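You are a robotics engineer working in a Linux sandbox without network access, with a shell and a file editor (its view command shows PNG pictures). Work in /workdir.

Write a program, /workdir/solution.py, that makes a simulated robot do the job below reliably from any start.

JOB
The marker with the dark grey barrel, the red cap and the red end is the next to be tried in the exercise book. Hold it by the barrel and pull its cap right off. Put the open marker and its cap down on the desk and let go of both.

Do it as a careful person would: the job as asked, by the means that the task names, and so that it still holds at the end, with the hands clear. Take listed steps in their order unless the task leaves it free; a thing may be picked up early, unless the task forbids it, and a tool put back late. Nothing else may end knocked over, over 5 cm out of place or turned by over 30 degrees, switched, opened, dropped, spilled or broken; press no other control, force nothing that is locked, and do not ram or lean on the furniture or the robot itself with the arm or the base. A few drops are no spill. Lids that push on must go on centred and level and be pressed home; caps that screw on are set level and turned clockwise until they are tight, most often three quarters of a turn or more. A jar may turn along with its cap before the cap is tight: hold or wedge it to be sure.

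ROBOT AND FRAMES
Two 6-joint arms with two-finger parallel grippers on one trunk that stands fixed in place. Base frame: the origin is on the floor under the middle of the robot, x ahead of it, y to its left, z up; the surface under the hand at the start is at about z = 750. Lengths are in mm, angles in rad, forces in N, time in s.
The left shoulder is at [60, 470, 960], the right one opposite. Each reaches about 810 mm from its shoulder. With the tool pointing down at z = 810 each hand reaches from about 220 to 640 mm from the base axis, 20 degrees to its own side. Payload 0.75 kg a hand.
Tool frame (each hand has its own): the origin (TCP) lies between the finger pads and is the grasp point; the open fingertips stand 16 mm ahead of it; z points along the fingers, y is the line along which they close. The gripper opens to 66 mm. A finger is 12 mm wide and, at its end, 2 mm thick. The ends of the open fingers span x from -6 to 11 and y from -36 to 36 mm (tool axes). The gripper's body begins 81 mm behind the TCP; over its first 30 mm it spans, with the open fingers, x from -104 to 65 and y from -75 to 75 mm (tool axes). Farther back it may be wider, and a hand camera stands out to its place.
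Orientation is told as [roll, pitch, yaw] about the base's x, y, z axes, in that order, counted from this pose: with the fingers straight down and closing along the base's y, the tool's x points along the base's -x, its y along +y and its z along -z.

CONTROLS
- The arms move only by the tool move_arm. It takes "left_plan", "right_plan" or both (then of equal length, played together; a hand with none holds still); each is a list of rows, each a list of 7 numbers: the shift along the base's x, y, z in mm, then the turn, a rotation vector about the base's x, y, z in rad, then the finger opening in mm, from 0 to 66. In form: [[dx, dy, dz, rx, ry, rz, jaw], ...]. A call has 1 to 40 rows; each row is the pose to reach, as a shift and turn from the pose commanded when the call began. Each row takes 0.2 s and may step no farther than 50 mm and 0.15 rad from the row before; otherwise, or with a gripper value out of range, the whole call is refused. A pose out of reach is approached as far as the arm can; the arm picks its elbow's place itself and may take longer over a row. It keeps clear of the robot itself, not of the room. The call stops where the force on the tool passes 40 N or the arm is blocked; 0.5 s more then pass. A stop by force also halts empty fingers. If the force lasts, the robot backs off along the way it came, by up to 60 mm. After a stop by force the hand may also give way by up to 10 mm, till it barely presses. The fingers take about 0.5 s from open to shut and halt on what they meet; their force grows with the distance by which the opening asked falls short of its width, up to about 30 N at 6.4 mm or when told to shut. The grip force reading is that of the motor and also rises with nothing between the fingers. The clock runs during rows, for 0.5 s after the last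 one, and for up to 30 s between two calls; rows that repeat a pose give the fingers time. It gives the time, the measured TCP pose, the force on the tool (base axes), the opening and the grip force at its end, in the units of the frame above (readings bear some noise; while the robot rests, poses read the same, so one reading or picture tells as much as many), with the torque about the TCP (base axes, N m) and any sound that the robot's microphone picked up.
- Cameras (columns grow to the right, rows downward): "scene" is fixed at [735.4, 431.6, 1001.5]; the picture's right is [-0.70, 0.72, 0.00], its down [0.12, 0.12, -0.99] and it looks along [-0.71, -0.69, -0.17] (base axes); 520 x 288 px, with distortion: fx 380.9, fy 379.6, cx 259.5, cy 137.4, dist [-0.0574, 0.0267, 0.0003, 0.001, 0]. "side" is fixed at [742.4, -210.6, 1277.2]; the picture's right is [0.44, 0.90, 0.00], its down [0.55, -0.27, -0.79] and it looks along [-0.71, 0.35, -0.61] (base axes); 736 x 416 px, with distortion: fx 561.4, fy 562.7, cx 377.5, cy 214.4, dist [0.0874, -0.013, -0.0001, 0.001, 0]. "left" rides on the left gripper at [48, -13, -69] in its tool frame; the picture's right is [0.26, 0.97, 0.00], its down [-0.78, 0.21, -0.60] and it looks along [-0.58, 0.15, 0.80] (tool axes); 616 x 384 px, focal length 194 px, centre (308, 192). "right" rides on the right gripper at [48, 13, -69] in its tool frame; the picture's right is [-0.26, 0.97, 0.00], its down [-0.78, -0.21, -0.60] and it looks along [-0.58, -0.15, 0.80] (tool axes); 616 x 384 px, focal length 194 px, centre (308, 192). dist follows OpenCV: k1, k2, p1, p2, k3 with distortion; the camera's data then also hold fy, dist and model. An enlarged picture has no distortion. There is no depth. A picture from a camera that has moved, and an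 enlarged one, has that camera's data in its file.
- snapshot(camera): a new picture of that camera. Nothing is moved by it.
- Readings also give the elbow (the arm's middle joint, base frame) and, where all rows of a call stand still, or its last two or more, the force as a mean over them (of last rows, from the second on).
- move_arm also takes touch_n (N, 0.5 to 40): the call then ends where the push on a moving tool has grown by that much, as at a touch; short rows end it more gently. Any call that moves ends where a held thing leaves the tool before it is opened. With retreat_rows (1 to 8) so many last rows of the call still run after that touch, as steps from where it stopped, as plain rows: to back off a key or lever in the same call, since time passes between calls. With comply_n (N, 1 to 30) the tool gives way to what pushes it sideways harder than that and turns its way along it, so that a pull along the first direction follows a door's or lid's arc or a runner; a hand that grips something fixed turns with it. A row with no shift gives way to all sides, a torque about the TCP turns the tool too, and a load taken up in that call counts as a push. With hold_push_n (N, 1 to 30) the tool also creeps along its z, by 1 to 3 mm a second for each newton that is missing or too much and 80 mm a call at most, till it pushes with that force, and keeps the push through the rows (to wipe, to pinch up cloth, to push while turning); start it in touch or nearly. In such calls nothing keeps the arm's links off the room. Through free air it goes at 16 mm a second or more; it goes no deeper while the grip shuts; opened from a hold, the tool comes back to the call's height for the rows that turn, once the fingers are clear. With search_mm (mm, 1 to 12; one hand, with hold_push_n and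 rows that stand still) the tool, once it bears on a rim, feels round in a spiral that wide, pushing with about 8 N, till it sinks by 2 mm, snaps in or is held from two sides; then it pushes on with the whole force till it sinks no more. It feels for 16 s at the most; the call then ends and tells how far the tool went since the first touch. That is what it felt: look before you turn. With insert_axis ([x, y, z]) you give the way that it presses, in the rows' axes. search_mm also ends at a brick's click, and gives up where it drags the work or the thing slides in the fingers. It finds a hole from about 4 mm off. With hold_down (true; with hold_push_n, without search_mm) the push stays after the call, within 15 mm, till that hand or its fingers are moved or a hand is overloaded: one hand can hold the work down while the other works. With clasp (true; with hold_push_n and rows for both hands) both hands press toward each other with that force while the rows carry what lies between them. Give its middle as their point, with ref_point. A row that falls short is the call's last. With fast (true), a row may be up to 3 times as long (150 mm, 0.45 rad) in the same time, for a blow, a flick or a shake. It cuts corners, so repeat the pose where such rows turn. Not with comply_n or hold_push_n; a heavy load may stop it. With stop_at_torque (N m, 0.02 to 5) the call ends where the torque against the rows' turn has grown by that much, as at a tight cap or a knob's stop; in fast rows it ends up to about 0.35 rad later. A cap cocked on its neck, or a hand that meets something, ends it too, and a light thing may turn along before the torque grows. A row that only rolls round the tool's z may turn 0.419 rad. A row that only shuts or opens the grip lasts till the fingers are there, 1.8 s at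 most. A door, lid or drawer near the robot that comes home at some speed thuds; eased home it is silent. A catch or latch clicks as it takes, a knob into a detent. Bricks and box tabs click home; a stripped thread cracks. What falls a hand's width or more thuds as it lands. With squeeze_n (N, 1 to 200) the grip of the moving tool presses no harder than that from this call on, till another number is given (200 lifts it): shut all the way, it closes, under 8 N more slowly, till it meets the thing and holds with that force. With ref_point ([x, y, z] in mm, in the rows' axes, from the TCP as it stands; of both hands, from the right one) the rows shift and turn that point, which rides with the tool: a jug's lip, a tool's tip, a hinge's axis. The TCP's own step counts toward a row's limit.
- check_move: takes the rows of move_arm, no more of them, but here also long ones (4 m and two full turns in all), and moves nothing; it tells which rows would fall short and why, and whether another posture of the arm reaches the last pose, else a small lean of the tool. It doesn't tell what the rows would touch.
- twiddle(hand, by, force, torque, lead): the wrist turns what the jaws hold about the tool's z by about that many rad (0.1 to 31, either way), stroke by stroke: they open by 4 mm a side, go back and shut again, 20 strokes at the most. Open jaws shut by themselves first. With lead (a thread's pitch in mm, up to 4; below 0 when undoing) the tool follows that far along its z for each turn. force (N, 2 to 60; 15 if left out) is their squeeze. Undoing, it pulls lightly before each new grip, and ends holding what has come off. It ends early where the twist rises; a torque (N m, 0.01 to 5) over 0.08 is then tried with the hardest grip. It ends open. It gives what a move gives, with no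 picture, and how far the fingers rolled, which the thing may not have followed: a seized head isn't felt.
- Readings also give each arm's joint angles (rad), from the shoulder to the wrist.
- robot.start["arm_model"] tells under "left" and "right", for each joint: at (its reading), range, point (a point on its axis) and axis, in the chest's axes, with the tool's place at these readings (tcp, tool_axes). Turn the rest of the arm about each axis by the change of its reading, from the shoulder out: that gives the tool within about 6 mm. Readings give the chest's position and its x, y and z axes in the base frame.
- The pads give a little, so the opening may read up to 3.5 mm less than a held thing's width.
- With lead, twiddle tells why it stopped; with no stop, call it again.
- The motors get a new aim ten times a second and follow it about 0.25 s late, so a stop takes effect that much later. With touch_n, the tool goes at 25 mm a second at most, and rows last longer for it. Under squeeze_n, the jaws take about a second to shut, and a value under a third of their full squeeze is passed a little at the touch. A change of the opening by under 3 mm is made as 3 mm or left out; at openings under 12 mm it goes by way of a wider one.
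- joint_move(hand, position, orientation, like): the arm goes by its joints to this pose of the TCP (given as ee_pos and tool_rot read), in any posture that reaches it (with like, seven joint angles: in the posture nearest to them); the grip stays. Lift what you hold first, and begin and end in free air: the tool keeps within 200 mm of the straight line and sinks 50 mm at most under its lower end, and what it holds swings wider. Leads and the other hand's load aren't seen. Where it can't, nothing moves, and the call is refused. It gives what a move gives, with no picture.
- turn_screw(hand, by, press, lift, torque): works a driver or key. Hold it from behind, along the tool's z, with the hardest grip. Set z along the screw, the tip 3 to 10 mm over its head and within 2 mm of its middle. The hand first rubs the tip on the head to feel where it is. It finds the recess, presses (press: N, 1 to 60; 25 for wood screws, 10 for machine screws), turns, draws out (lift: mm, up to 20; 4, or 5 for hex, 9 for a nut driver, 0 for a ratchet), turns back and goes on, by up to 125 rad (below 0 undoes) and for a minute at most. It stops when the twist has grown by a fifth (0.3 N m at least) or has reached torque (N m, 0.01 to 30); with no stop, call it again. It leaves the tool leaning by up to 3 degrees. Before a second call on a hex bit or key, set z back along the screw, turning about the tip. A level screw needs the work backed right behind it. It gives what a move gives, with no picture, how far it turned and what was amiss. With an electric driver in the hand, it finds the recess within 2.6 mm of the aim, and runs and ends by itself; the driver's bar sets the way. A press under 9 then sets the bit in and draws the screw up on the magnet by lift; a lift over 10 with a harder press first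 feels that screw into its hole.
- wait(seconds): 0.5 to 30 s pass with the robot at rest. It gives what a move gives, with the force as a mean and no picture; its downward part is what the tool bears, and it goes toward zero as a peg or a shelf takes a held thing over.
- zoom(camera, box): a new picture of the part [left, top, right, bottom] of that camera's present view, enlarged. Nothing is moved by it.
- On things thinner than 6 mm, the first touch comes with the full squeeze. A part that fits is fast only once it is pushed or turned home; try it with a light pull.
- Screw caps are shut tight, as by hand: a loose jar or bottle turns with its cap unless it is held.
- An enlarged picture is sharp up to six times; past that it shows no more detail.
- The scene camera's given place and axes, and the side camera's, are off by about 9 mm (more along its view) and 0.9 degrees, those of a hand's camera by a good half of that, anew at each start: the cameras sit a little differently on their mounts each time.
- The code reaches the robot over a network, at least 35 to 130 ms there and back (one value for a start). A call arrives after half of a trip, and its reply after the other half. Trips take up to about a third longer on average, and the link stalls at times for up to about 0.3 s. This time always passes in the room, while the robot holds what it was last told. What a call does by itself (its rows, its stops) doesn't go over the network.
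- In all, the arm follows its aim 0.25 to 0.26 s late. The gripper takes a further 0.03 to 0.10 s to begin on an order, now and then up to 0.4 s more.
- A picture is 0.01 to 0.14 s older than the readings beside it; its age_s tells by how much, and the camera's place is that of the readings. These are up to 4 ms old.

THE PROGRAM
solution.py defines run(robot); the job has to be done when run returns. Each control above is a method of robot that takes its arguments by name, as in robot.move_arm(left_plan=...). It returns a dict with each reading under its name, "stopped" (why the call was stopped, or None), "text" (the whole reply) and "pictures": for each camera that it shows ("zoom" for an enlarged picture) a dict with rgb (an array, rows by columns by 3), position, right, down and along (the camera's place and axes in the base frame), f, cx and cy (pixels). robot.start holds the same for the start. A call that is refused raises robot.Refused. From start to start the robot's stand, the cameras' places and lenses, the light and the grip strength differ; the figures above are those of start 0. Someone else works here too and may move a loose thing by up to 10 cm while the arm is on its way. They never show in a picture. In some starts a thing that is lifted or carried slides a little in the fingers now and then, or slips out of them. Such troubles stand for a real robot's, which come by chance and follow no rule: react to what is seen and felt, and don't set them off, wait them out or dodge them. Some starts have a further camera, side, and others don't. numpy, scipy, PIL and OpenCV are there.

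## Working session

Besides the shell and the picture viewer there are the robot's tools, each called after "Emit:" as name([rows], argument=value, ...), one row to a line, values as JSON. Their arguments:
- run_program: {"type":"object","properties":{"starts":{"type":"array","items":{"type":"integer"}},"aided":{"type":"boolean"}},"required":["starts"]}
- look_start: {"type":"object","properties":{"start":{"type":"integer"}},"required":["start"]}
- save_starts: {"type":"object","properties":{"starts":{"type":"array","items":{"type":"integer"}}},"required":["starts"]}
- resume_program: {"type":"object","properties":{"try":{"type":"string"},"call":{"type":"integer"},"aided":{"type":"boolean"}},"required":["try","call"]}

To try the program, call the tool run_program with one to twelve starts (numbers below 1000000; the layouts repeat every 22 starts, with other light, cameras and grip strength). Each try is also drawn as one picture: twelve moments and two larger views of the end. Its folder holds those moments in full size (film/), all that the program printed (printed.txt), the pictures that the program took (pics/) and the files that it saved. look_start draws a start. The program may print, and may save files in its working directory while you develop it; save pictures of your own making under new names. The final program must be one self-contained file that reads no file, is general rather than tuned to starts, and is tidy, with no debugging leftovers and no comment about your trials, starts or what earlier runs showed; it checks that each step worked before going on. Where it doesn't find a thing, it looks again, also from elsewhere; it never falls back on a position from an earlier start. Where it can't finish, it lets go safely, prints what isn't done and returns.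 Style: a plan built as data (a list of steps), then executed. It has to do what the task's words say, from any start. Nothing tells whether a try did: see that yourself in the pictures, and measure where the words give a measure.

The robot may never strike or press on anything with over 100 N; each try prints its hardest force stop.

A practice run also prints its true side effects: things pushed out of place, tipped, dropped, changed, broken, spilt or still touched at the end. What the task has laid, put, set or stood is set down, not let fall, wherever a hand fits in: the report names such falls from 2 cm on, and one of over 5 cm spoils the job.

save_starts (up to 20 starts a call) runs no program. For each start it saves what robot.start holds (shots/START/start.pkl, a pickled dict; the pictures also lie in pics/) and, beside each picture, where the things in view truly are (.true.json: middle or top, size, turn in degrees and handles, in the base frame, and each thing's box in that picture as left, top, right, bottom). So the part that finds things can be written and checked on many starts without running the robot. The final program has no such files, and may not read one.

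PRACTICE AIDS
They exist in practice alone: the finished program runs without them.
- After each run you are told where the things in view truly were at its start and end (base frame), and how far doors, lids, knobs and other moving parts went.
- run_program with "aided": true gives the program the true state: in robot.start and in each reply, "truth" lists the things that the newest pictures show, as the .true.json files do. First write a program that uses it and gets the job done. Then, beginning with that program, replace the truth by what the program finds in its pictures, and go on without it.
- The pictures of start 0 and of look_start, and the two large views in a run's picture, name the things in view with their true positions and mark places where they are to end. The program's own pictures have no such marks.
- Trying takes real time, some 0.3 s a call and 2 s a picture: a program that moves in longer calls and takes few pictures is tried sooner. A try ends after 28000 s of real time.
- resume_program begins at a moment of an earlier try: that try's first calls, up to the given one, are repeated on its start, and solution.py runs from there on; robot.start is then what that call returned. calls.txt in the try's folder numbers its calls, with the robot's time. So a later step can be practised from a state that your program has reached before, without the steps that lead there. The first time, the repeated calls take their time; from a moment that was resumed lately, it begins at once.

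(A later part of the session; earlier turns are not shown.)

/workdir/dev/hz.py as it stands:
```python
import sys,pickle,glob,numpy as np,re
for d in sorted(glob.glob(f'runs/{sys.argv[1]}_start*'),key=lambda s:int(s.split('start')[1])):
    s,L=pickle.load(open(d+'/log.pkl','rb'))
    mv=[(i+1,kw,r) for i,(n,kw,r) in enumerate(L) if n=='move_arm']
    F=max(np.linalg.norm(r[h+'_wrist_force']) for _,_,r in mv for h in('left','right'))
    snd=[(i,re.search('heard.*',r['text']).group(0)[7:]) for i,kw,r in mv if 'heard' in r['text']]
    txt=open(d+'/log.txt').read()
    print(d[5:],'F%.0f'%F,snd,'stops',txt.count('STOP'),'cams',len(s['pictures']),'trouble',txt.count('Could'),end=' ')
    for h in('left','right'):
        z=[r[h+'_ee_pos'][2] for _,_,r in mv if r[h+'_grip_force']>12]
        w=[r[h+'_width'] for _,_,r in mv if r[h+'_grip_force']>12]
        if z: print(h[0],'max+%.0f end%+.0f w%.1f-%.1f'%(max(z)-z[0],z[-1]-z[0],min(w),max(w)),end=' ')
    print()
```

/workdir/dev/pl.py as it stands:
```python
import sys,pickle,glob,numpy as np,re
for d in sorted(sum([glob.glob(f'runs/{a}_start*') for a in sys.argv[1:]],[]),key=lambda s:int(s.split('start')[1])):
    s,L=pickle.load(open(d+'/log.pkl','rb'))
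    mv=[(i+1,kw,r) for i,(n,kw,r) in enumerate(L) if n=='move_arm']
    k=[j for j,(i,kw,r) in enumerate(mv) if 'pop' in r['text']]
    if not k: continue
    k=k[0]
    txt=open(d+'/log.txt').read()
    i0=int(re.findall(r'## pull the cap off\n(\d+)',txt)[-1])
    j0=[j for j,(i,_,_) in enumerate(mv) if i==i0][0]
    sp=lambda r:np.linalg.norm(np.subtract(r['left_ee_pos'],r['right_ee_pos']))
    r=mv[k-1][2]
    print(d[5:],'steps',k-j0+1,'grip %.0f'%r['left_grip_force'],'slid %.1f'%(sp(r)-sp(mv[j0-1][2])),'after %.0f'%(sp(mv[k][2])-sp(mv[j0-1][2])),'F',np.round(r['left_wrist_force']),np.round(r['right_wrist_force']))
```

Emit:
run_program(starts=[9,11,12,15], aided=true)

```text
start 9: the program ran to its end; ended at 65 s after 83 calls; force stops 0; side effects: none; picture: runs/017_start9/film.png
truly, at the start (base frame, mm): red permanent marker middle [388.0, 33.0, 758.0], turned -90.0 degrees; red permanent marker cap middle [395.0, 88.0, 759.0], turned -89.0 degrees; scale tare key middle [523.0, 335.0, 766.0], slid to -0.0 (shut 0.0, open 2.0); exercise book's right page middle [607.0, -40.0, 754.0], its own corners [[494.0, 15.0, 752.0], [511.0, -121.0, 754.0], [720.0, -95.0, 753.0], [702.0, 42.0, 752.0]], 100% lying open; exercise book middle [607.0, -41.0, 752.0], turned -83.0 degrees; exercise book's left page middle [589.0, 99.0, 754.0], its own corners [[477.0, 154.0, 753.0], [494.0, 17.0, 752.0], [702.0, 44.0, 752.0], [685.0, 180.0, 756.0]], 100% lying open; exercise book cover middle [590.0, 97.0, 752.0], turned to 0.0 degrees (shut 180.0, open 0.0); scale power key middle [538.0, 446.0, 766.0], slid to -0.0 (shut 0.0, open 2.0); desk scale middle [606.0, 380.0, 759.0], turned -98.0 degrees; game controller middle [712.0, -237.0,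 768.0], turned -90.0 degrees; thumb stick middle [756.0, -224.0, 793.0], turned to 0.0 degrees (shut 0.0, open 20.0); charging pad middle [500.0, -485.0, 754.0], turned -90.0 degrees
truly, at the end (base frame, mm): red permanent marker middle [392.0, -1.0, 757.0], turned 82.0 degrees; red permanent marker cap middle [400.0, 119.0, 758.0], turned -86.0 degrees; exercise book's left page middle [589.0, 99.0, 754.0], its own corners [[477.0, 154.0, 753.0], [494.0, 17.0, 752.0], [702.0, 44.0, 752.0], [685.0, 180.0, 756.0]], 100% lying open; exercise book cover middle [590.0, 97.0, 752.0], turned to 0.0 degrees (shut 180.0, open 0.0); exercise book's right page middle [607.0, -40.0, 754.0], its own corners [[494.0, 15.0, 752.0], [511.0, -121.0, 754.0], [720.0, -95.0, 753.0], [702.0, 42.0, 752.0]], 100% lying open; exercise book middle [607.0, -41.0, 752.0], turned -83.0 degrees; scale tare key middle [523.0, 335.0, 766.0], slid to -0.0 (shut 0.0, open 2.0); desk scale middle [606.0, 380.0, 759.0], turned -98.0 degrees; scale power key middle [538.0, 446.0, 766.0], slid to -0.0 (shut 0.0, open 2.0); game controller middle [712.0, -237.0, 768.0], turned -90.0 degrees
truly, parts that move: scale tare key slides from 0 (shut) to 2 (open) mm: -0 at the start, -0 to -0 on the way, -0 at the end; exercise book cover turns from 180 (shut) to 0 (open) degrees: 0 at the start, 0 to 0 on the way, 0 at the end; scale power key slides from 0 (shut) to 2 (open) mm: -0 at the start, -0 to -0 on the way, -0 at the end; thumb stick turns from 0 (shut) to 20 (open) degrees: 0 at the start, 0 to 0 on the way, 0 at the end
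Done: the open marker and its cap lie on the desk.

start 11: the program ran to its end; ended at 115 s after 149 calls; force stops 0; side effects: none; picture: runs/017_start11/film.png
truly, at the start (base frame, mm): red permanent marker middle [338.0, 33.0, 758.0], turned -90.0 degrees; red permanent marker cap middle [345.0, 88.0, 759.0], turned -89.0 degrees; exercise book's left page middle [539.0, 99.0, 754.0], its own corners [[427.0, 154.0, 753.0], [444.0, 17.0, 752.0], [652.0, 44.0, 752.0], [635.0, 180.0, 756.0]], 100% lying open; exercise book cover middle [540.0, 97.0, 752.0], turned to 0.0 degrees (shut 180.0, open 0.0); scale tare key middle [473.0, 335.0, 766.0], slid to -0.0 (shut 0.0, open 2.0); exercise book's right page middle [557.0, -40.0, 754.0], its own corners [[444.0, 15.0, 752.0], [461.0, -121.0, 754.0], [670.0, -95.0, 753.0], [652.0, 42.0, 752.0]], 100% lying open; exercise book middle [557.0, -41.0, 752.0], turned -83.0 degrees; desk scale middle [556.0, 380.0, 759.0], turned -98.0 degrees; scale power key middle [488.0, 446.0, 766.0], slid to -0.0 (shut 0.0, open 2.0)
truly, at the end (base frame, mm): red permanent marker middle [354.0, -15.0, 758.0], turned -8.0 degrees; red permanent marker cap middle [361.0, 107.0, 758.0], turned 171.0 degrees; exercise book's left page middle [539.0, 99.0, 754.0], its own corners [[427.0, 154.0, 753.0], [444.0, 17.0, 752.0], [652.0, 44.0, 752.0], [635.0, 180.0, 756.0]], 100% lying open; exercise book cover middle [540.0, 97.0, 752.0], turned to 0.0 degrees (shut 180.0, open 0.0); exercise book's right page middle [557.0, -40.0, 754.0], its own corners [[444.0, 15.0, 752.0], [461.0, -121.0, 754.0], [670.0, -95.0, 753.0], [652.0, 42.0, 752.0]], 100% lying open; exercise book middle [557.0, -41.0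, 752.0], turned -83.0 degrees; scale tare key middle [473.0, 335.0, 766.0], slid to -0.0 (shut 0.0, open 2.0); desk scale middle [556.0, 380.0, 759.0], turned -98.0 degrees; scale power key middle [488.0, 446.0, 766.0], slid to -0.0 (shut 0.0, open 2.0); blue big-tank marker cap middle [738.0, 20.0, 760.0], turned -76.0 degrees; game controller middle [662.0, -237.0, 768.0], turned -90.0 degrees; navy felt pen cap middle [753.0, 47.0, 755.0], turned -166.0 degrees; pink felt pen cap middle [761.0, 82.0, 755.0], turned 2.0 degrees; black gel pen cap middle [723.0, 292.0, 756.0], turned -61.0 degrees; blue big-tank marker middle [748.0, -32.0, 759.0], turned -76.0 degrees; blue refillable marker cap middle [766.0, 1.0, 770.0], turned -130.0 degrees
truly, parts that move: exercise book cover turns from 180 (shut) to 0 (open) degrees: 0 at the start, 0 to 0 on the way, 0 at the end; scale tare key slides from 0 (shut) to 2 (open) mm: -0 at the start, -0 to -0 on the way, -0 at the end; scale power key slides from 0 (shut) to 2 (open) mm: -0 at the start, -0 to -0 on the way, -0 at the end
Could not pull the cap off: stopped in row 1 (left hand): the held thing left the tool; the commanded pose is now the measured one.
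Done: the open marker and its cap lie on the desk.

start 12: the program ran to its end; ended at 460 s after 629 calls; force stops 0; side effects: none; picture: runs/017_start12/film.png
truly, at the start (base frame, mm): red permanent marker middle [338.0, -17.0, 758.0], turned -90.0 degrees; red permanent marker cap middle [345.0, 38.0, 759.0], turned -89.0 degrees; exercise book's right page middle [557.0, -90.0, 754.0], its own corners [[444.0, -35.0, 752.0], [461.0, -171.0, 754.0], [670.0, -145.0, 753.0], [652.0, -8.0, 752.0]], 100% lying open; exercise book middle [557.0, -91.0, 752.0], turned -83.0 degrees; exercise book's left page middle [539.0, 49.0, 754.0], its own corners [[427.0, 104.0, 753.0], [444.0, -33.0, 752.0], [652.0, -6.0, 752.0], [635.0, 130.0, 756.0]], 100% lying open; exercise book cover middle [540.0, 47.0, 752.0], turned to 0.0 degrees (shut 180.0, open 0.0); game controller middle [662.0, -287.0, 768.0], turned -90.0 degrees; desk scale middle [556.0, 330.0, 759.0], turned -98.0 degrees; charging pad middle [450.0, -535.0, 754.0], turned -90.0 degrees
truly, at the end (base frame, mm): red permanent marker middle [391.0, -143.0, 758.0], turned -91.0 degrees; red permanent marker cap middle [398.0, -88.0, 759.0], turned -89.0 degrees; exercise book's left page middle [539.0, 49.0, 754.0], its own corners [[427.0, 104.0, 753.0], [444.0, -33.0, 752.0], [652.0, -6.0, 752.0], [635.0, 130.0, 756.0]], 100% lying open; exercise book cover middle [540.0, 47.0, 752.0], turned to 0.0 degrees (shut 180.0, open 0.0); exercise book's right page middle [557.0, -90.0, 754.0], its own corners [[444.0, -35.0, 752.0], [461.0, -171.0, 754.0], [670.0, -145.0, 753.0], [652.0, -8.0, 752.0]], 100% lying open; exercise book middle [557.0, -91.0, 752.0], turned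 -83.0 degrees; game controller middle [662.0, -287.0, 768.0], turned -90.0 degrees; scale tare key middle [473.0, 285.0, 766.0], slid to -0.0 (shut 0.0, open 2.0); navy felt pen cap middle [753.0, -3.0, 755.0], turned -166.0 degrees; blue refillable marker cap middle [766.0, -49.0, 770.0], turned -130.0 degrees; pink felt pen cap middle [761.0, 32.0, 755.0], turned 2.0 degrees; charging pad middle [450.0, -535.0, 754.0], turned -90.0 degrees; pink felt pen middle [772.0, -23.0, 755.0], turned 0.0 degrees; sky blue art marker cap middle [779.0, 30.0, 758.0], turned -105.0 degrees; sky blue art marker middle [792.0, -32.0, 758.0], turned -119.0 degrees; red whiteboard marker middle [800.0, -72.0, 775.0], turned -164.0 degrees
truly, parts that move: exercise book cover turns from 180 (shut) to 0 (open) degrees: 0 at the start, 0 to 0 on the way, 0 at the end; scale tare key slides from 0 (shut) to 2 (open) mm: -0 at the start, -0 to -0 on the way, -0 at the end; thumb stick turns from 0 (shut) to 20 (open) degrees: 0 at the start, 0 to 0 on the way, 0 at the end; binder clip lever turns from 0 (shut) to 27 (open) degrees: -0 at the start, -0 to -0 on the way, -0 at the end; controller back button slides from 0 (shut) to 2 (open) mm: -0 at the start, -0 to -0 on the way, -0 at the end
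Could not pull the cap off: stopped in row 1 (left hand): the held thing left the tool; the commanded pose is now the measured one.
Could not pull the cap off: stopped in row 1 (left hand): the held thing left the tool; the commanded pose is now the measured one.
Could not pull the cap off: stopped in row 1 (left hand): the held thing left the tool; the commanded pose is now the measured one.
Could not pull the cap off: stopped in row 1 (left hand): the held thing left the tool; the commanded pose is now the measured one.
Could not pull the cap off: stopped in row 1 (left hand): the held thing left the tool; the commanded pose is now the measured one.
Not done: pull the cap off; put both parts down; raise the hands; see that both parts lie on the desk.

start 15: the program ran to its end; ended at 54 s after 71 calls; force stops 0; side effects: none; picture: runs/017_start15/film.png
truly, at the start (base frame, mm): red permanent marker middle [338.0, 33.0, 758.0], turned -90.0 degrees; red permanent marker cap middle [345.0, 88.0, 759.0], turned -89.0 degrees; scale tare key middle [473.0, 335.0, 766.0], slid to -0.0 (shut 0.0, open 2.0); exercise book's left page middle [539.0, 99.0, 754.0], its own corners [[427.0, 154.0, 753.0], [444.0, 17.0, 752.0], [652.0, 44.0, 752.0], [635.0, 180.0, 756.0]], 100% lying open; exercise book cover middle [540.0, 97.0, 752.0], turned to 0.0 degrees (shut 180.0, open 0.0); desk scale middle [556.0, 380.0, 759.0], turned -98.0 degrees; exercise book's right page middle [557.0, -40.0, 754.0], its own corners [[444.0, 16.0, 752.0], [461.0, -121.0, 754.0], [670.0, -95.0, 753.0], [652.0, 42.0, 752.0]], 100% lying open; exercise book middle [557.0, -41.0, 752.0], turned -83.0 degrees; black gel pen cap middle [723.0, 293.0, 756.0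], turned -61.0 degrees; clear gel pen cap middle [733.0, 311.0, 756.0], turned 101.0 degrees
truly, at the end (base frame, mm): red permanent marker middle [338.0, -2.0, 757.0], turned 82.0 degrees; red permanent marker cap middle [352.0, 124.0, 758.0], turned -85.0 degrees; exercise book's left page middle [539.0, 99.0, 754.0], its own corners [[427.0, 154.0, 753.0], [444.0, 17.0, 752.0], [652.0, 44.0, 752.0], [635.0, 180.0, 756.0]], 100% lying open; exercise book cover middle [540.0, 97.0, 752.0], turned to 0.0 degrees (shut 180.0, open 0.0); exercise book's right page middle [557.0, -40.0, 754.0], its own corners [[444.0, 16.0, 752.0], [461.0, -121.0, 754.0], [670.0, -95.0, 753.0], [652.0, 42.0, 752.0]], 100% lying open; exercise book middle [557.0, -41.0, 752.0], turned -83.0 degrees; scale tare key middle [473.0, 335.0, 766.0], slid to -0.0 (shut 0.0, open 2.0); desk scale middle [556.0, 380.0, 759.0], turned -98.0 degrees; blue big-tank marker cap middle [738.0, 20.0, 760.0], turned -76.0 degrees; game controller middle [662.0, -237.0, 768.0], turned -90.0 degrees; thumb stick middle [706.0, -224.0, 793.0], turned to 0.0 degrees (shut 0.0, open 20.0); blue big-tank marker middle [748.0, -32.0, 759.0], turned -76.0 degrees
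truly, parts that move: scale tare key slides from 0 (shut) to 2 (open) mm: -0 at the start, -0 to -0 on the way, -0 at the end; exercise book cover turns from 180 (shut) to 0 (open) degrees: 0 at the start, 0 to 0 on the way, 0 at the end; thumb stick turns from 0 (shut) to 20 (open) degrees: 0 at the start, 0 to 0 on the way, 0 at the end; scale power key slides from 0 (shut) to 2 (open) mm: -0 at the start, -0 to -0 on the way, -0 at the end
Done: the open marker and its cap lie on the desk.
```

```bash
cd /workdir && python dev/hz.py 017; python dev/pl.py 017
```

```text
017_start9 F23 [(60, 'pop')] stops 0 cams 4 trouble 0 l max+24 end-0 w14.6-14.6 r max+20 end-0 w13.7-13.7 
017_start11 F29 [(127, 'pop')] stops 1 cams 4 trouble 1 l max+29 end+1 w14.6-14.9 r max+26 end-0 w13.7-13.7 
017_start12 F33 [] stops 6 cams 4 trouble 6 l max+31 end+21 w0.0-15.4 r max+34 end+3 w13.6-13.6 
017_start15 F23 [(49, 'pop')] stops 0 cams 4 trouble 0 l max+21 end+0 w14.4-14.8 r max+20 end+0 w13.7-13.7 
017_start9 steps 11 grip 19 slid 1.8 after 42 F [-12. -13.  -2.] [-3. 14. -3.]
017_start11 steps 12 grip 17 slid 0.7 after 43 F [-15. -12.   1.] [ 1. 17. -4.]
017_start15 steps 9 grip 19 slid 0.5 after 34 F [ -8. -14.  -5.] [ 0. 19. -6.]
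```

```bash
cd /workdir && awk '/## lift/{n++} n==1' runs/017_start12/log.txt | sed -n '1,/Could/p' | cut -c1-170; grep -n snapshot runs/017_start12/log.txt | sed -n '7,14p' | cut -c1-140
```

```text
## lift the marker
46 t32.4 |l d[0.  0.  8.4] p[343.4  52.  765.5] F[ 3 -5  2] w14.8/15 |r d[0.  0.  8.4] p[336.1 -53.2 763.7] F[ 3  6 -4] w13.6/18
47 t33.1 |l d[0.  0.  8.4] p[339.3  51.2 765.6] F[ 1 -9 -8] w14.8/15 |r d[0.  0.  8.4] p[331.5 -54.2 764.4] F[  2  11 -10] w13.6/19
48 t33.9 |l d[0.  0.  8.4] p[338.5  51.2 772.3] F[  1 -10  -8] w14.8/14 |r d[0. 0. 8.] p[330.3 -54.  771.2] F[  2  11 -10] w13.6/19
## pull the cap off
49 t34.7 |l d[3.3 1.7 0. ] p[339.1  51.1 773.8] F[-2 -7 -6] w14.8/15 |r d[ 2.7 -2.2 -0. ] p[331.  -54.2 772.5] F[  1  11 -10] w13.6/19
50 t35.4 |l d[3.4 2.  0. ] p[341.   50.5 775.2] F[ -2 -12  -6] w14.8/15 |r d[ 2.7 -2.  -0. ] p[333.  -54.6 773.9] F[ 0 13 -9] w13.6/18
51 t36.2 |l d[3.3 1.5 0. ] p[343.   50.  776.7] F[ -4 -11  -6] w14.8/15 |r d[ 2.6 -2.4 -0. ] p[335.1 -55.  775.4] F[ 2 15 -9] w13.6/19
52 t36.9 |l d[3.4 1.9 0. ] p[345.5  49.7 778.7] F[ -4 -12  -5] w14.8/14 |r d[ 2.7 -2.  -0. ] p[337.4 -55.6 777. ] F[ 0 15 -8] w13.6/19
53 t37.7 |l d[3.3 1.8 0. ] p[347.6  49.6 780.2] F[ -4 -14  -5] w14.8/15 |r d[ 2.7 -2.2 -0. ] p[339.4 -55.9 778.3] F[ 0 18 -8] w13.6/19
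54 t38.5 |l d[3.3 1.8 0. ] p[353.3  52.8 781.3] F[ -6 -10  -5] w14.8/16 |r d[ 2.7 -2.1 -0. ] p[343.9 -58.9 779.3] F[ 0 15 -7] w13.6/19
55 t39.2 |l d[3.4 2.1 0. ] p[354.7  52.7 782.4] F[ -7 -11  -4] w14.8/15 |r d[ 2.7 -1.9 -0. ] p[345.4 -58.9 780.3] F[-1 17 -7] w13.6/19
56 t40.0 |l d[3.4 2.1 0. ] p[361.1  56.8 783. ] F[ -5 -10  -3] w15.1/17 |r d[ 2.7 -1.9 -0. ] p[349.9 -62.2 780.6] F[-2 14 -7] w13.6/18
57 t40.7 |l d[3.3 1.8 0. ] p[361.7  56.9 784.1] F[ -8 -10  -3] w15.1/15 |r d[ 2.7 -2.1 -0. ] p[351.4 -62.8 781. ] F[ 0 17 -6] w13.6/19
58 t41.5 |l d[3.4 2.2 0. ] p[367.4  60.2 785.2] F[-9 -7 -1] w15.1/16 |r d[ 2.7 -1.8 -0. ] p[355.9 -65.5 781.6] F[ 1 15 -5] w13.6/19
59 t42.3 |l d[3.4 2.3 0. ] p[371.4  62.6 786.5] F[-11  -3   0] w15.1/16 |r d[ 2.8 -1.7 -0. ] p[359.5 -68.6 781.8] F[-1 10 -4] w13.6/19
60 t43.5 |l d[3.4 2.2 0. ] p[384.2  77.3 785. ] F[ 5 -4  0] w0.0/19 |r d[ 2.8 -1.8 -0. ] p[367.6 -78.4 780.9] F[-2 -2 -1] w13.6/18 STOP stopped in row 1 (left hand): the 
Could not pull the cap off: stopped in row 1 (left hand): the held thing left the tool; the commanded pose is now the measured one.
13:10 snapshot {'camera': 'right'} [([338.0, -17.0, 758.0], 90), ([345.0, 38.0, 759.0], 90)]
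16:13 snapshot {'camera': 'right'} [([338.0, -17.0, 758.0], 90), ([345.0, 38.0, 759.0], 90)]
19:16 snapshot {'camera': 'right'} [([338.0, -17.0, 758.0], 90), ([345.0, 38.0, 759.0], 90)]
30:27 snapshot {'camera': 'right'} [([338.0, -17.0, 758.0], 90), ([345.0, 38.0, 759.0], 90)]
33:29 snapshot {'camera': 'left'} [([336.0, -15.0, 758.0], 90), ([344.0, 40.0, 759.0], 90)]
36:32 snapshot {'camera': 'left'} [([336.0, -15.0, 758.0], 90), ([344.0, 40.0, 759.0], 90)]
48:44 snapshot {'camera': 'left'} [([336.0, -15.0, 758.0], 90), ([344.0, 40.0, 759.0], 90)]
80:73 snapshot {'camera': 'scene'} [([367.0, -40.0, 758.0], 90), ([374.0, 15.0, 759.0], 90)]
```

```bash
cd /workdir && cp dev/main.py solution.py && wc -l dev/main.py && cat dev/main.py | sed -n 1,420p
```

```text
716 dev/main.py
"""Uncap the red marker and lay the open marker and its cap on the desk.

One hand takes the barrel and the other the cap. The hands lean apart, so that they keep clear
of each other and each hand's camera looks down between its fingers. Places are measured with
the camera of the hand that goes there, and the height of the desk is felt.
Lengths are in mm, angles in rad, forces in N.
"""
from dataclasses import dataclass
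from itertools import product

import cv2
import numpy as np
from scipy.ndimage import map_coordinates
from scipy.spatial.transform import Rotation

HANDS = ("left", "right")
AHEAD, LEFT, UP = np.eye(3)
STILL = np.zeros(3)
INWARD = {"left": -LEFT, "right": LEFT}
AXIS_Z = 758.0  # height of the axis of a marker that lies on the desk

# Places on the capped marker, along its axis from the middle of the cap.
MOUTH_AT = -21.0
MIDDLE_AT = -50.0
BARREL_GRIP_AT = -76.0
END_AT = -113.0

# The gripper, in tool axes.
TOOL_DOWN = np.diag([-1.0, 1.0, -1.0])
PINCH = np.array([0.0, 0.0, 10.5])  # where the pads meet a marker that lies on the desk
TIP_X, TIP_Z = 6.0, 16.0  # the fingertip's corner that faces the hand's camera
TIP_WEDGES = {"left": ((97, 174), (28, 110)), "right": ((70, 150), (8, 83))}  # its edges in the picture, degrees

LEAN = np.radians(22)
WIDE_JAW, READY_JAW, SHUT_JAW = 66.0, 40.0, 0.0
HELD_WIDTHS = (9.0, 20.0)
HIGH, LOW, LIFT = 110.0, 27.0, 12.0  # heights of the pinch point over the marker's axis
APART = 70.0  # how far the cap is drawn from its seat
CONTACT_PUSH = 10.0  # more than the joints' friction shows while a hand sinks through free air
PULL_LIMIT = 32.0
LOOKOUTS = ((360.0, 90.0, 190.0), (340.0, 260.0, 190.0), (430.0, 150.0, 230.0))  # x, y to each side, height
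ATTEMPTS = 6


class Trouble(Exception):
    """A step did not have the result that it should."""


# ---------------------------------------------------------------- geometry

def norm(vector):
    return float(np.linalg.norm(vector))


def unit(vector):
    return vector / norm(vector)


def level(vector):
    return np.array([vector[0], vector[1], 0.0])


def turned(vector, angle):
    return Rotation.from_rotvec(angle * UP).apply(vector)


def leaning(facing):
    """Tool axes that close across a level direction, with the fingers down and pointing along it."""
    x = np.cos(LEAN) * facing + np.sin(LEAN) * UP
    z = np.sin(LEAN) * facing - np.cos(LEAN) * UP
    return np.column_stack([x, np.cross(z, x), z])


def tool_pose(reading, hand):
    turn = Rotation.from_euler("xyz", reading[hand + "_tool_rot"]).as_matrix()
    return np.array(reading[hand + "_ee_pos"], float), turn @ TOOL_DOWN


@dataclass
class Marker:
    """How a marker lies: the middle of its cap (or of the cap's seat) and the way from its end to there."""
    cap: np.ndarray
    axis: np.ndarray
    score: float = 1.0

    @property
    def side(self):
        """The level way across the marker that leads away from the robot."""
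        return np.copysign(1, self.axis @ LEFT) * np.cross(self.axis, UP)

    def at(self, along, across=0.0):
        return self.cap + np.multiply.outer(along, self.axis) + across * self.side

    def line(self, first, last, across=0.0):
        return self.at(np.linspace(first, last, 15), across)


# ---------------------------------------------------------------- seeing

@dataclass
class Spot:
    """A red patch of a picture, laid onto a level plane."""
    points: np.ndarray
    centre: np.ndarray
    axis: np.ndarray
    length: float
    width: float
    area: float
    cut_off: bool

    def near_end(self, axis):
        """The middle of the edge that is met first on the way along axis."""
        along = self.points @ axis
        first = np.percentile(along, 1)
        middle = self.points[along < first + 18].mean(axis=0)
        return middle + (first - middle @ axis) * axis


class View:
    """A picture with its camera, sorted by colour into red, desk wood and the rest."""

    def __init__(self, picture):
        self.rgb = np.asarray(picture["rgb"])
        self.position = np.array(picture["position"], float)
        self.axes = np.array([picture[key] for key in ("right", "down", "along")], float)
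        self.matrix = np.array([[picture["f"], 0.0, picture["cx"]],
                                [0.0, picture.get("fy", picture["f"]), picture["cy"]],
                                [0.0, 0.0, 1.0]])
        self.dist = np.asarray(picture.get("dist", np.zeros(5)), float)
        smooth = cv2.GaussianBlur(self.rgb.astype(np.float32) / 255, (0, 0), 0.6)
        hue, saturation, self.value = cv2.split(cv2.cvtColor(smooth, cv2.COLOR_RGB2HSV))
        hue = (hue + 180) % 360 - 180
        self.red = ((np.abs(hue) < 17) & (saturation > 0.42) & (self.value > 0.16)).astype(np.uint8)
        self.wood = ((hue > 20) & (hue < 62) & (saturation > 0.2)).astype(np.uint8)
        self.grey = 1 - self.red - self.wood

    def sample(self, layer, points):
        """The layer's values where the points show; nan for points out of view."""
        local = (points - self.position) @ self.axes.T
        local[:, 2] = np.maximum(local[:, 2], 1e-3)
        pixels = cv2.projectPoints(local, STILL, STILL, self.matrix, self.dist)[0][:, 0]
        pixels = np.clip(pixels, -1e4, 1e4)
        return map_coordinates(layer, pixels.T[::-1], output=float, order=1, cval=np.nan)

    def mean(self, layer, *lines):
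        """The layer's mean over lines of points; 0 where most of them are out of view."""
        values = self.sample(layer, np.vstack(lines))
        return 0.0 if np.isnan(values).mean() > 0.5 else float(np.nanmean(values))

    def red_spots(self, z):
        """The red patches that would lie within the arms' reach, were they at height z."""
        count, labels, stats, _ = cv2.connectedComponentsWithStats(self.red)
        rows, columns = labels.shape
        spots = []
        for label in range(1, count):
            x, y, w, h, size = stats[label]
            if size < 4:
                continue
            pixels = np.argwhere(labels[y:y + h, x:x + w] == label)[:, None, ::-1] + (x, y)
            flat = cv2.undistortPoints(pixels.astype(float), self.matrix, self.dist)[:, 0]
            rays = np.column_stack([flat, np.ones(size)]) @ self.axes
            if rays[:, 2].max() > -0.08:
                continue
            depth = (z - self.position[2]) / rays[:, 2]
            points = self.position + rays * depth[:, None]
            centre = np.average(points, axis=0, weights=depth ** 3)
            if not (120 < centre[0] < 660 and abs(centre[1]) < 500):
                continue
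            spread, axes = np.linalg.eigh(np.cov(points[:, :2].T, aweights=depth ** 3))
            width, length = np.sqrt(12 * np.maximum(spread, 0))
            area = np.sum(depth ** 2 / np.linalg.norm(rays, axis=1)) / self.matrix[0, 0] ** 2
            cut_off = x == 0 or y == 0 or x + w == columns or y + h == rows
            spots.append(Spot(points, centre, level(axes[:, 1]), length, width, area, cut_off))
        return spots


def best_of(found):
    return max(found, key=lambda marker: marker.score, default=None)


def find_capped(view, z=AXIS_Z):
    """A long and a short red patch with a dark grey barrel between them; its length gives its distance."""
    spots = view.red_spots(z)
    caps = [spot for spot in spots if (130 if spot.cut_off else 200) < spot.area < 1300]
    ends = [spot for spot in spots if 25 < spot.area < 300 and not spot.cut_off]
    found = []
    for cap, end in product(caps, ends):
        if end.area > (0.9 if cap.cut_off else 0.65) * cap.area:
            continue
        mark, mark_at = (cap.near_end(unit(cap.centre - end.centre)), MOUTH_AT) if cap.cut_off else (cap.centre, 0.0)
        scale = norm(mark - end.centre) / (mark_at - END_AT)
        if not 0.72 < scale < 1.35:
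            continue
        axis = unit(mark - end.centre)
        marker = Marker(view.position + (mark - view.position) / scale - mark_at * axis, axis)
        on_cap = marker.line(-14, 0 if cap.cut_off else 14)
        dark = (view.value < 0.75 * view.mean(view.value, on_cap)).astype(np.uint8)
        marker.score = min(view.mean(view.red, on_cap), view.mean(view.grey, marker.line(-98, -30)),
                           view.mean(dark, marker.line(-85, -48)) + 0.3)
        if marker.score > 0.7:
            found.append(marker)
    return best_of(found)


def find_barrel(view, z=AXIS_Z):
    """The red end with the grey barrel that runs from it over the desk, whether capped or not."""
    found = []
    for end in view.red_spots(z):
        if end.cut_off or not 60 < end.area < 300:
            continue
        axes = np.array([turned(AHEAD, angle) for angle in np.radians(np.arange(0, 360, 3))])
        trials = [Marker(end.centre - END_AT * axis, axis) for axis in axes]
        scores = np.array([view.mean(view.grey, m.line(-100, -45, -3), m.line(-100, -45, 3))
                           * view.mean(view.wood, m.line(-100, -45, -13), m.line(-100, -45, 13)) for m in trials])
        if scores.max() > 0.5:
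            axis = unit(axes[scores > 0.9 * scores.max()].sum(axis=0))
            found.append(Marker(end.centre - END_AT * axis, axis, scores.max()))
    return best_of(found)


def find_cap(view, z=AXIS_Z, towards=LEFT):
    """A red patch of the cap's size, whether on the marker or not."""
    return best_of(Marker(spot.centre, np.copysign(1, spot.axis @ towards) * spot.axis, spot.area)
                   for spot in view.red_spots(z)
                   if 30 < spot.length < 60 and 9 < spot.width < 27 and not spot.cut_off)


def find_loose_cap(view):
    """The cap with nothing but the desk round it."""
    cap = find_cap(view)
    if cap is None:
        return None
    around = ([cap.line(-36, -29)], [cap.line(29, 36)], [cap.line(-20, 20, -19), cap.line(-20, 20, 19)])
    return cap if min(view.mean(view.wood, *lines) for lines in around) > 0.7 else None


def find_open_marker(view):
    """The barrel on the desk with its grey neck bare."""
    barrel = find_barrel(view)
    if barrel is None:
        return None
    neck = barrel.line(-18, -6)
    return barrel if view.mean(1 - view.red, neck) > 0.8 else None


def bare_share(views, marker):
    """How much of the strip that the job needs, were the marker to lie so, is seen to be bare desk."""
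    points = np.vstack([marker.line(END_AT - APART / 2, APART / 2 + 25, across) for across in (-30, -20, 20, 35, 50)])
    points[:, 2] = AXIS_Z - 8
    return float(np.any([view.sample(view.wood, points) > 0.5 for view in views], axis=0).mean())


def wedge_kernels(first, second, radius=10):
    """Averaging kernels for the inside of a wedge between two angles and for three sectors round it."""
    y, x = np.mgrid[-radius:radius + 1, -radius:radius + 1]
    disc = (np.hypot(x, y) <= radius) / (np.hypot(x, y) + 2)
    angle = (np.degrees(np.arctan2(y, x)) - second) % 360
    gap = 360 - (second - first)
    sectors = ((gap + 6, 354), (8, gap / 3), (gap / 3, 2 * gap / 3), (2 * gap / 3, gap - 8))
    kernels = [disc * ((angle > low) & (angle <= high)) for low, high in sectors]
    return [(kernel / kernel.sum()).astype(np.float32) for kernel in kernels]


class Mount:
    """How far a hand's camera sits off its given place, told by where the fingertips show in its pictures."""

    def __init__(self, hand):
        self.hand = hand
        ticks = np.arange(-26.0, 26.5)
        self.shifts = np.stack(np.meshgrid(ticks, ticks, ticks), axis=-1).reshape(-1, 3)
        self.votes = np.zeros((2, len(self.shifts)))
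        self.shift = STILL

    def learn(self, view, reading):
        tcp, axes = tool_pose(reading, self.hand)
        brightness = np.log(view.rgb[..., 0].astype(np.float32) + 12)
        for votes, side, wedge in zip(self.votes, (-1, 1), TIP_WEDGES[self.hand]):
            inside, *around = [cv2.filter2D(brightness, -1, kernel) for kernel in wedge_kernels(*wedge)]
            corner = np.array([TIP_X, side * reading[self.hand + "_width"] / 2, TIP_Z])
            pixels = (tcp + (corner - self.shifts) @ axes.T - view.position) @ view.axes.T @ view.matrix.T
            contrast = map_coordinates(np.min(around, axis=0) - inside, (pixels[:, 1::-1] / pixels[:, 2:]).T, order=1)
            votes += np.clip(contrast, 0, 1.2)
        total = self.votes.mean(axis=0) + self.votes.min(axis=0)
        self.shift = self.shifts[total >= 0.97 * total.max()].mean(axis=0)


# ---------------------------------------------------------------- moving

class Rig:
    """The arms and cameras. A goal is a place for a hand's pinch point and the tool's axes there."""

    def __init__(self, robot):
        self.robot = robot
        self.now = robot.start
        self.cameras = list(robot.start["pictures"])
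        self.jaw = {hand: WIDE_JAW for hand in HANDS}
        self.mounts = {hand: Mount(hand) for hand in HANDS}

    def axes(self, hand):
        return tool_pose(self.now, hand)[1]

    def pinch(self, hand):
        tcp, axes = tool_pose(self.now, hand)
        return tcp + axes @ PINCH

    def force(self, hand):
        return np.array(self.now[hand + "_wrist_force"], float)

    def holds(self, hand):
        return self.jaw[hand] == SHUT_JAW and HELD_WIDTHS[0] < self.now[hand + "_width"] < HELD_WIDTHS[1]

    def check_holding(self, hands):
        for hand in hands:
            if not self.holds(hand):
                raise Trouble(f"the {hand} hand does not hold its part")

    def look(self, camera):
        view = View(self.robot.snapshot(camera=camera)["pictures"][camera])
        if camera in HANDS:
            if self.now[camera + "_width"] > 30:
                self.mounts[camera].learn(view, self.now)
            view.position += self.axes(camera) @ self.mounts[camera].shift
        return view

    def way_to(self, hand, point, axes):
        """The shift and the turn from the measured pose to a goal."""
        tcp, present = tool_pose(self.now, hand)
        return point - axes @ PINCH - tcp, Rotation.from_matrix(axes @ present.T).as_rotvec()

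    def row(self, hand, shift, turn):
        return [float(value) for value in (*shift, *turn, self.jaw[hand])]

    def can_reach(self, routes):
        plans = {hand + "_plan": [self.row(hand, *self.way_to(hand, *goal)) for goal in goals]
                 for hand, goals in routes.items()}
        return "fall short" not in self.robot.check_move(**plans)["text"]

    def move(self, ways, stride=35.0, rest=0):
        """Shift and turn the hands together along straight lines."""
        count = max(max(norm(shift) / stride, norm(turn) / 0.13) for shift, turn in ways.values())
        count = int(np.clip(np.ceil(count), 1, 40 - rest))
        parts = [(index + 1) / count for index in range(count)] + [1.0] * rest
        self.now = self.robot.move_arm(**{hand + "_plan": [self.row(hand, part * shift, part * turn) for part in parts]
                                          for hand, (shift, turn) in ways.items()})
        if self.now["stopped"]:
            raise Trouble(self.now["stopped"])

    def shift(self, shifts, **options):
        self.move({hand: (shift, STILL) for hand, shift in shifts.items()}, **options)

    def go(self, goals, within=3.0, stride=35.0):
        """Go to the goals, and make up for what the soft joints fall short."""
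        for _ in range(3):
            ways = {hand: self.way_to(hand, *goal) for hand, goal in goals.items()}
            ways = {hand: way for hand, way in ways.items() if norm(way[0]) > within or norm(way[1]) > 0.03}
            if not ways:
                return
            self.move(ways, stride)
        if any(norm(self.pinch(hand) - point) > 25 for hand, (point, _) in goals.items()):
            raise Trouble("a hand fell short of its goal")

    def carry(self, goals):
        """Go to the goals in short legs, which keeps what is held close over the desk."""
        for _ in range(40):
            ways = {hand: self.way_to(hand, *goal) for hand, goal in goals.items()}
            legs = max(max(norm(level(shift)) / 12, norm(turn) / 0.1) for shift, turn in ways.values())
            if legs < 0.5:
                return
            part = min(1 / legs, 0.8)
            self.move({hand: (part * level(shift) + 0.5 * shift[2] * UP, part * turn)
                       for hand, (shift, turn) in ways.items()}, stride=8)
            self.check_holding(goals)
        raise Trouble("a hand did not get to its goal")

    def lift(self, heights):
        """Raise the pinch points to about these heights, by steps that do not overshoot."""
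        for _ in range(8):
            lacking = {hand: max(z - self.pinch(hand)[2], 0) for hand, z in heights.items()}
            if max(lacking.values()) < 7:
                break
            self.shift({hand: 0.7 * lack * UP for hand, lack in lacking.items()})
        self.check_holding(heights)

    def rise(self, hands, height):
        """Bring hands that are lower straight up to a height over the marker's axis."""
        self.go({hand: (level(self.pinch(hand)) + (AXIS_Z + height) * UP, self.axes(hand))
                 for hand in hands if self.pinch(hand)[2] < AXIS_Z + height}, within=12, stride=20)

    def set_jaws(self, hands, opening):
        self.jaw.update({hand: opening for hand in hands})
        if hands:
            self.shift({hand: STILL for hand in hands}, rest=2)

    def touch_down(self, goals):
        """Sink over the goals in short steps till each hand stalls on the desk, then take the push off."""
        sinking = dict(goals)
        free_pushes = {hand: [] for hand in goals}
        for _ in range(60):
            before = {hand: self.pinch(hand)[2] for hand in sinking}
            ways = {hand: self.way_to(hand, *goal) for hand, goal in sinking.items()}
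            self.move({hand: (0.7 * level(shift) - 4 * UP, 0.5 * turn) for hand, (shift, turn) in ways.items()})
            for hand, height in before.items():
                sunk, push = height - self.pinch(hand)[2], self.force(hand)[2]
                if sunk > 2.0:
                    free_pushes[hand].append(push)
                elif sunk < 1.3 and push > max(CONTACT_PUSH, np.median(free_pushes[hand] or [7.0]) + 4.5):
                    del sinking[hand]
            if not sinking:
                self.shift({hand: 5 * UP for hand in goals})
                return
            if min(before.values()) < AXIS_Z - 35:
                break
        raise Trouble("the desk was not felt")

    def let_go(self):
        """Set down whatever is held, open the fingers and raise both hands."""
        holding = [hand for hand in HANDS if self.holds(hand)]
        self.set_jaws([hand for hand in HANDS if hand not in holding and self.jaw[hand] == SHUT_JAW], READY_JAW)
        if holding:
            self.touch_down({hand: (self.pinch(hand), self.axes(hand)) for hand in holding})
```

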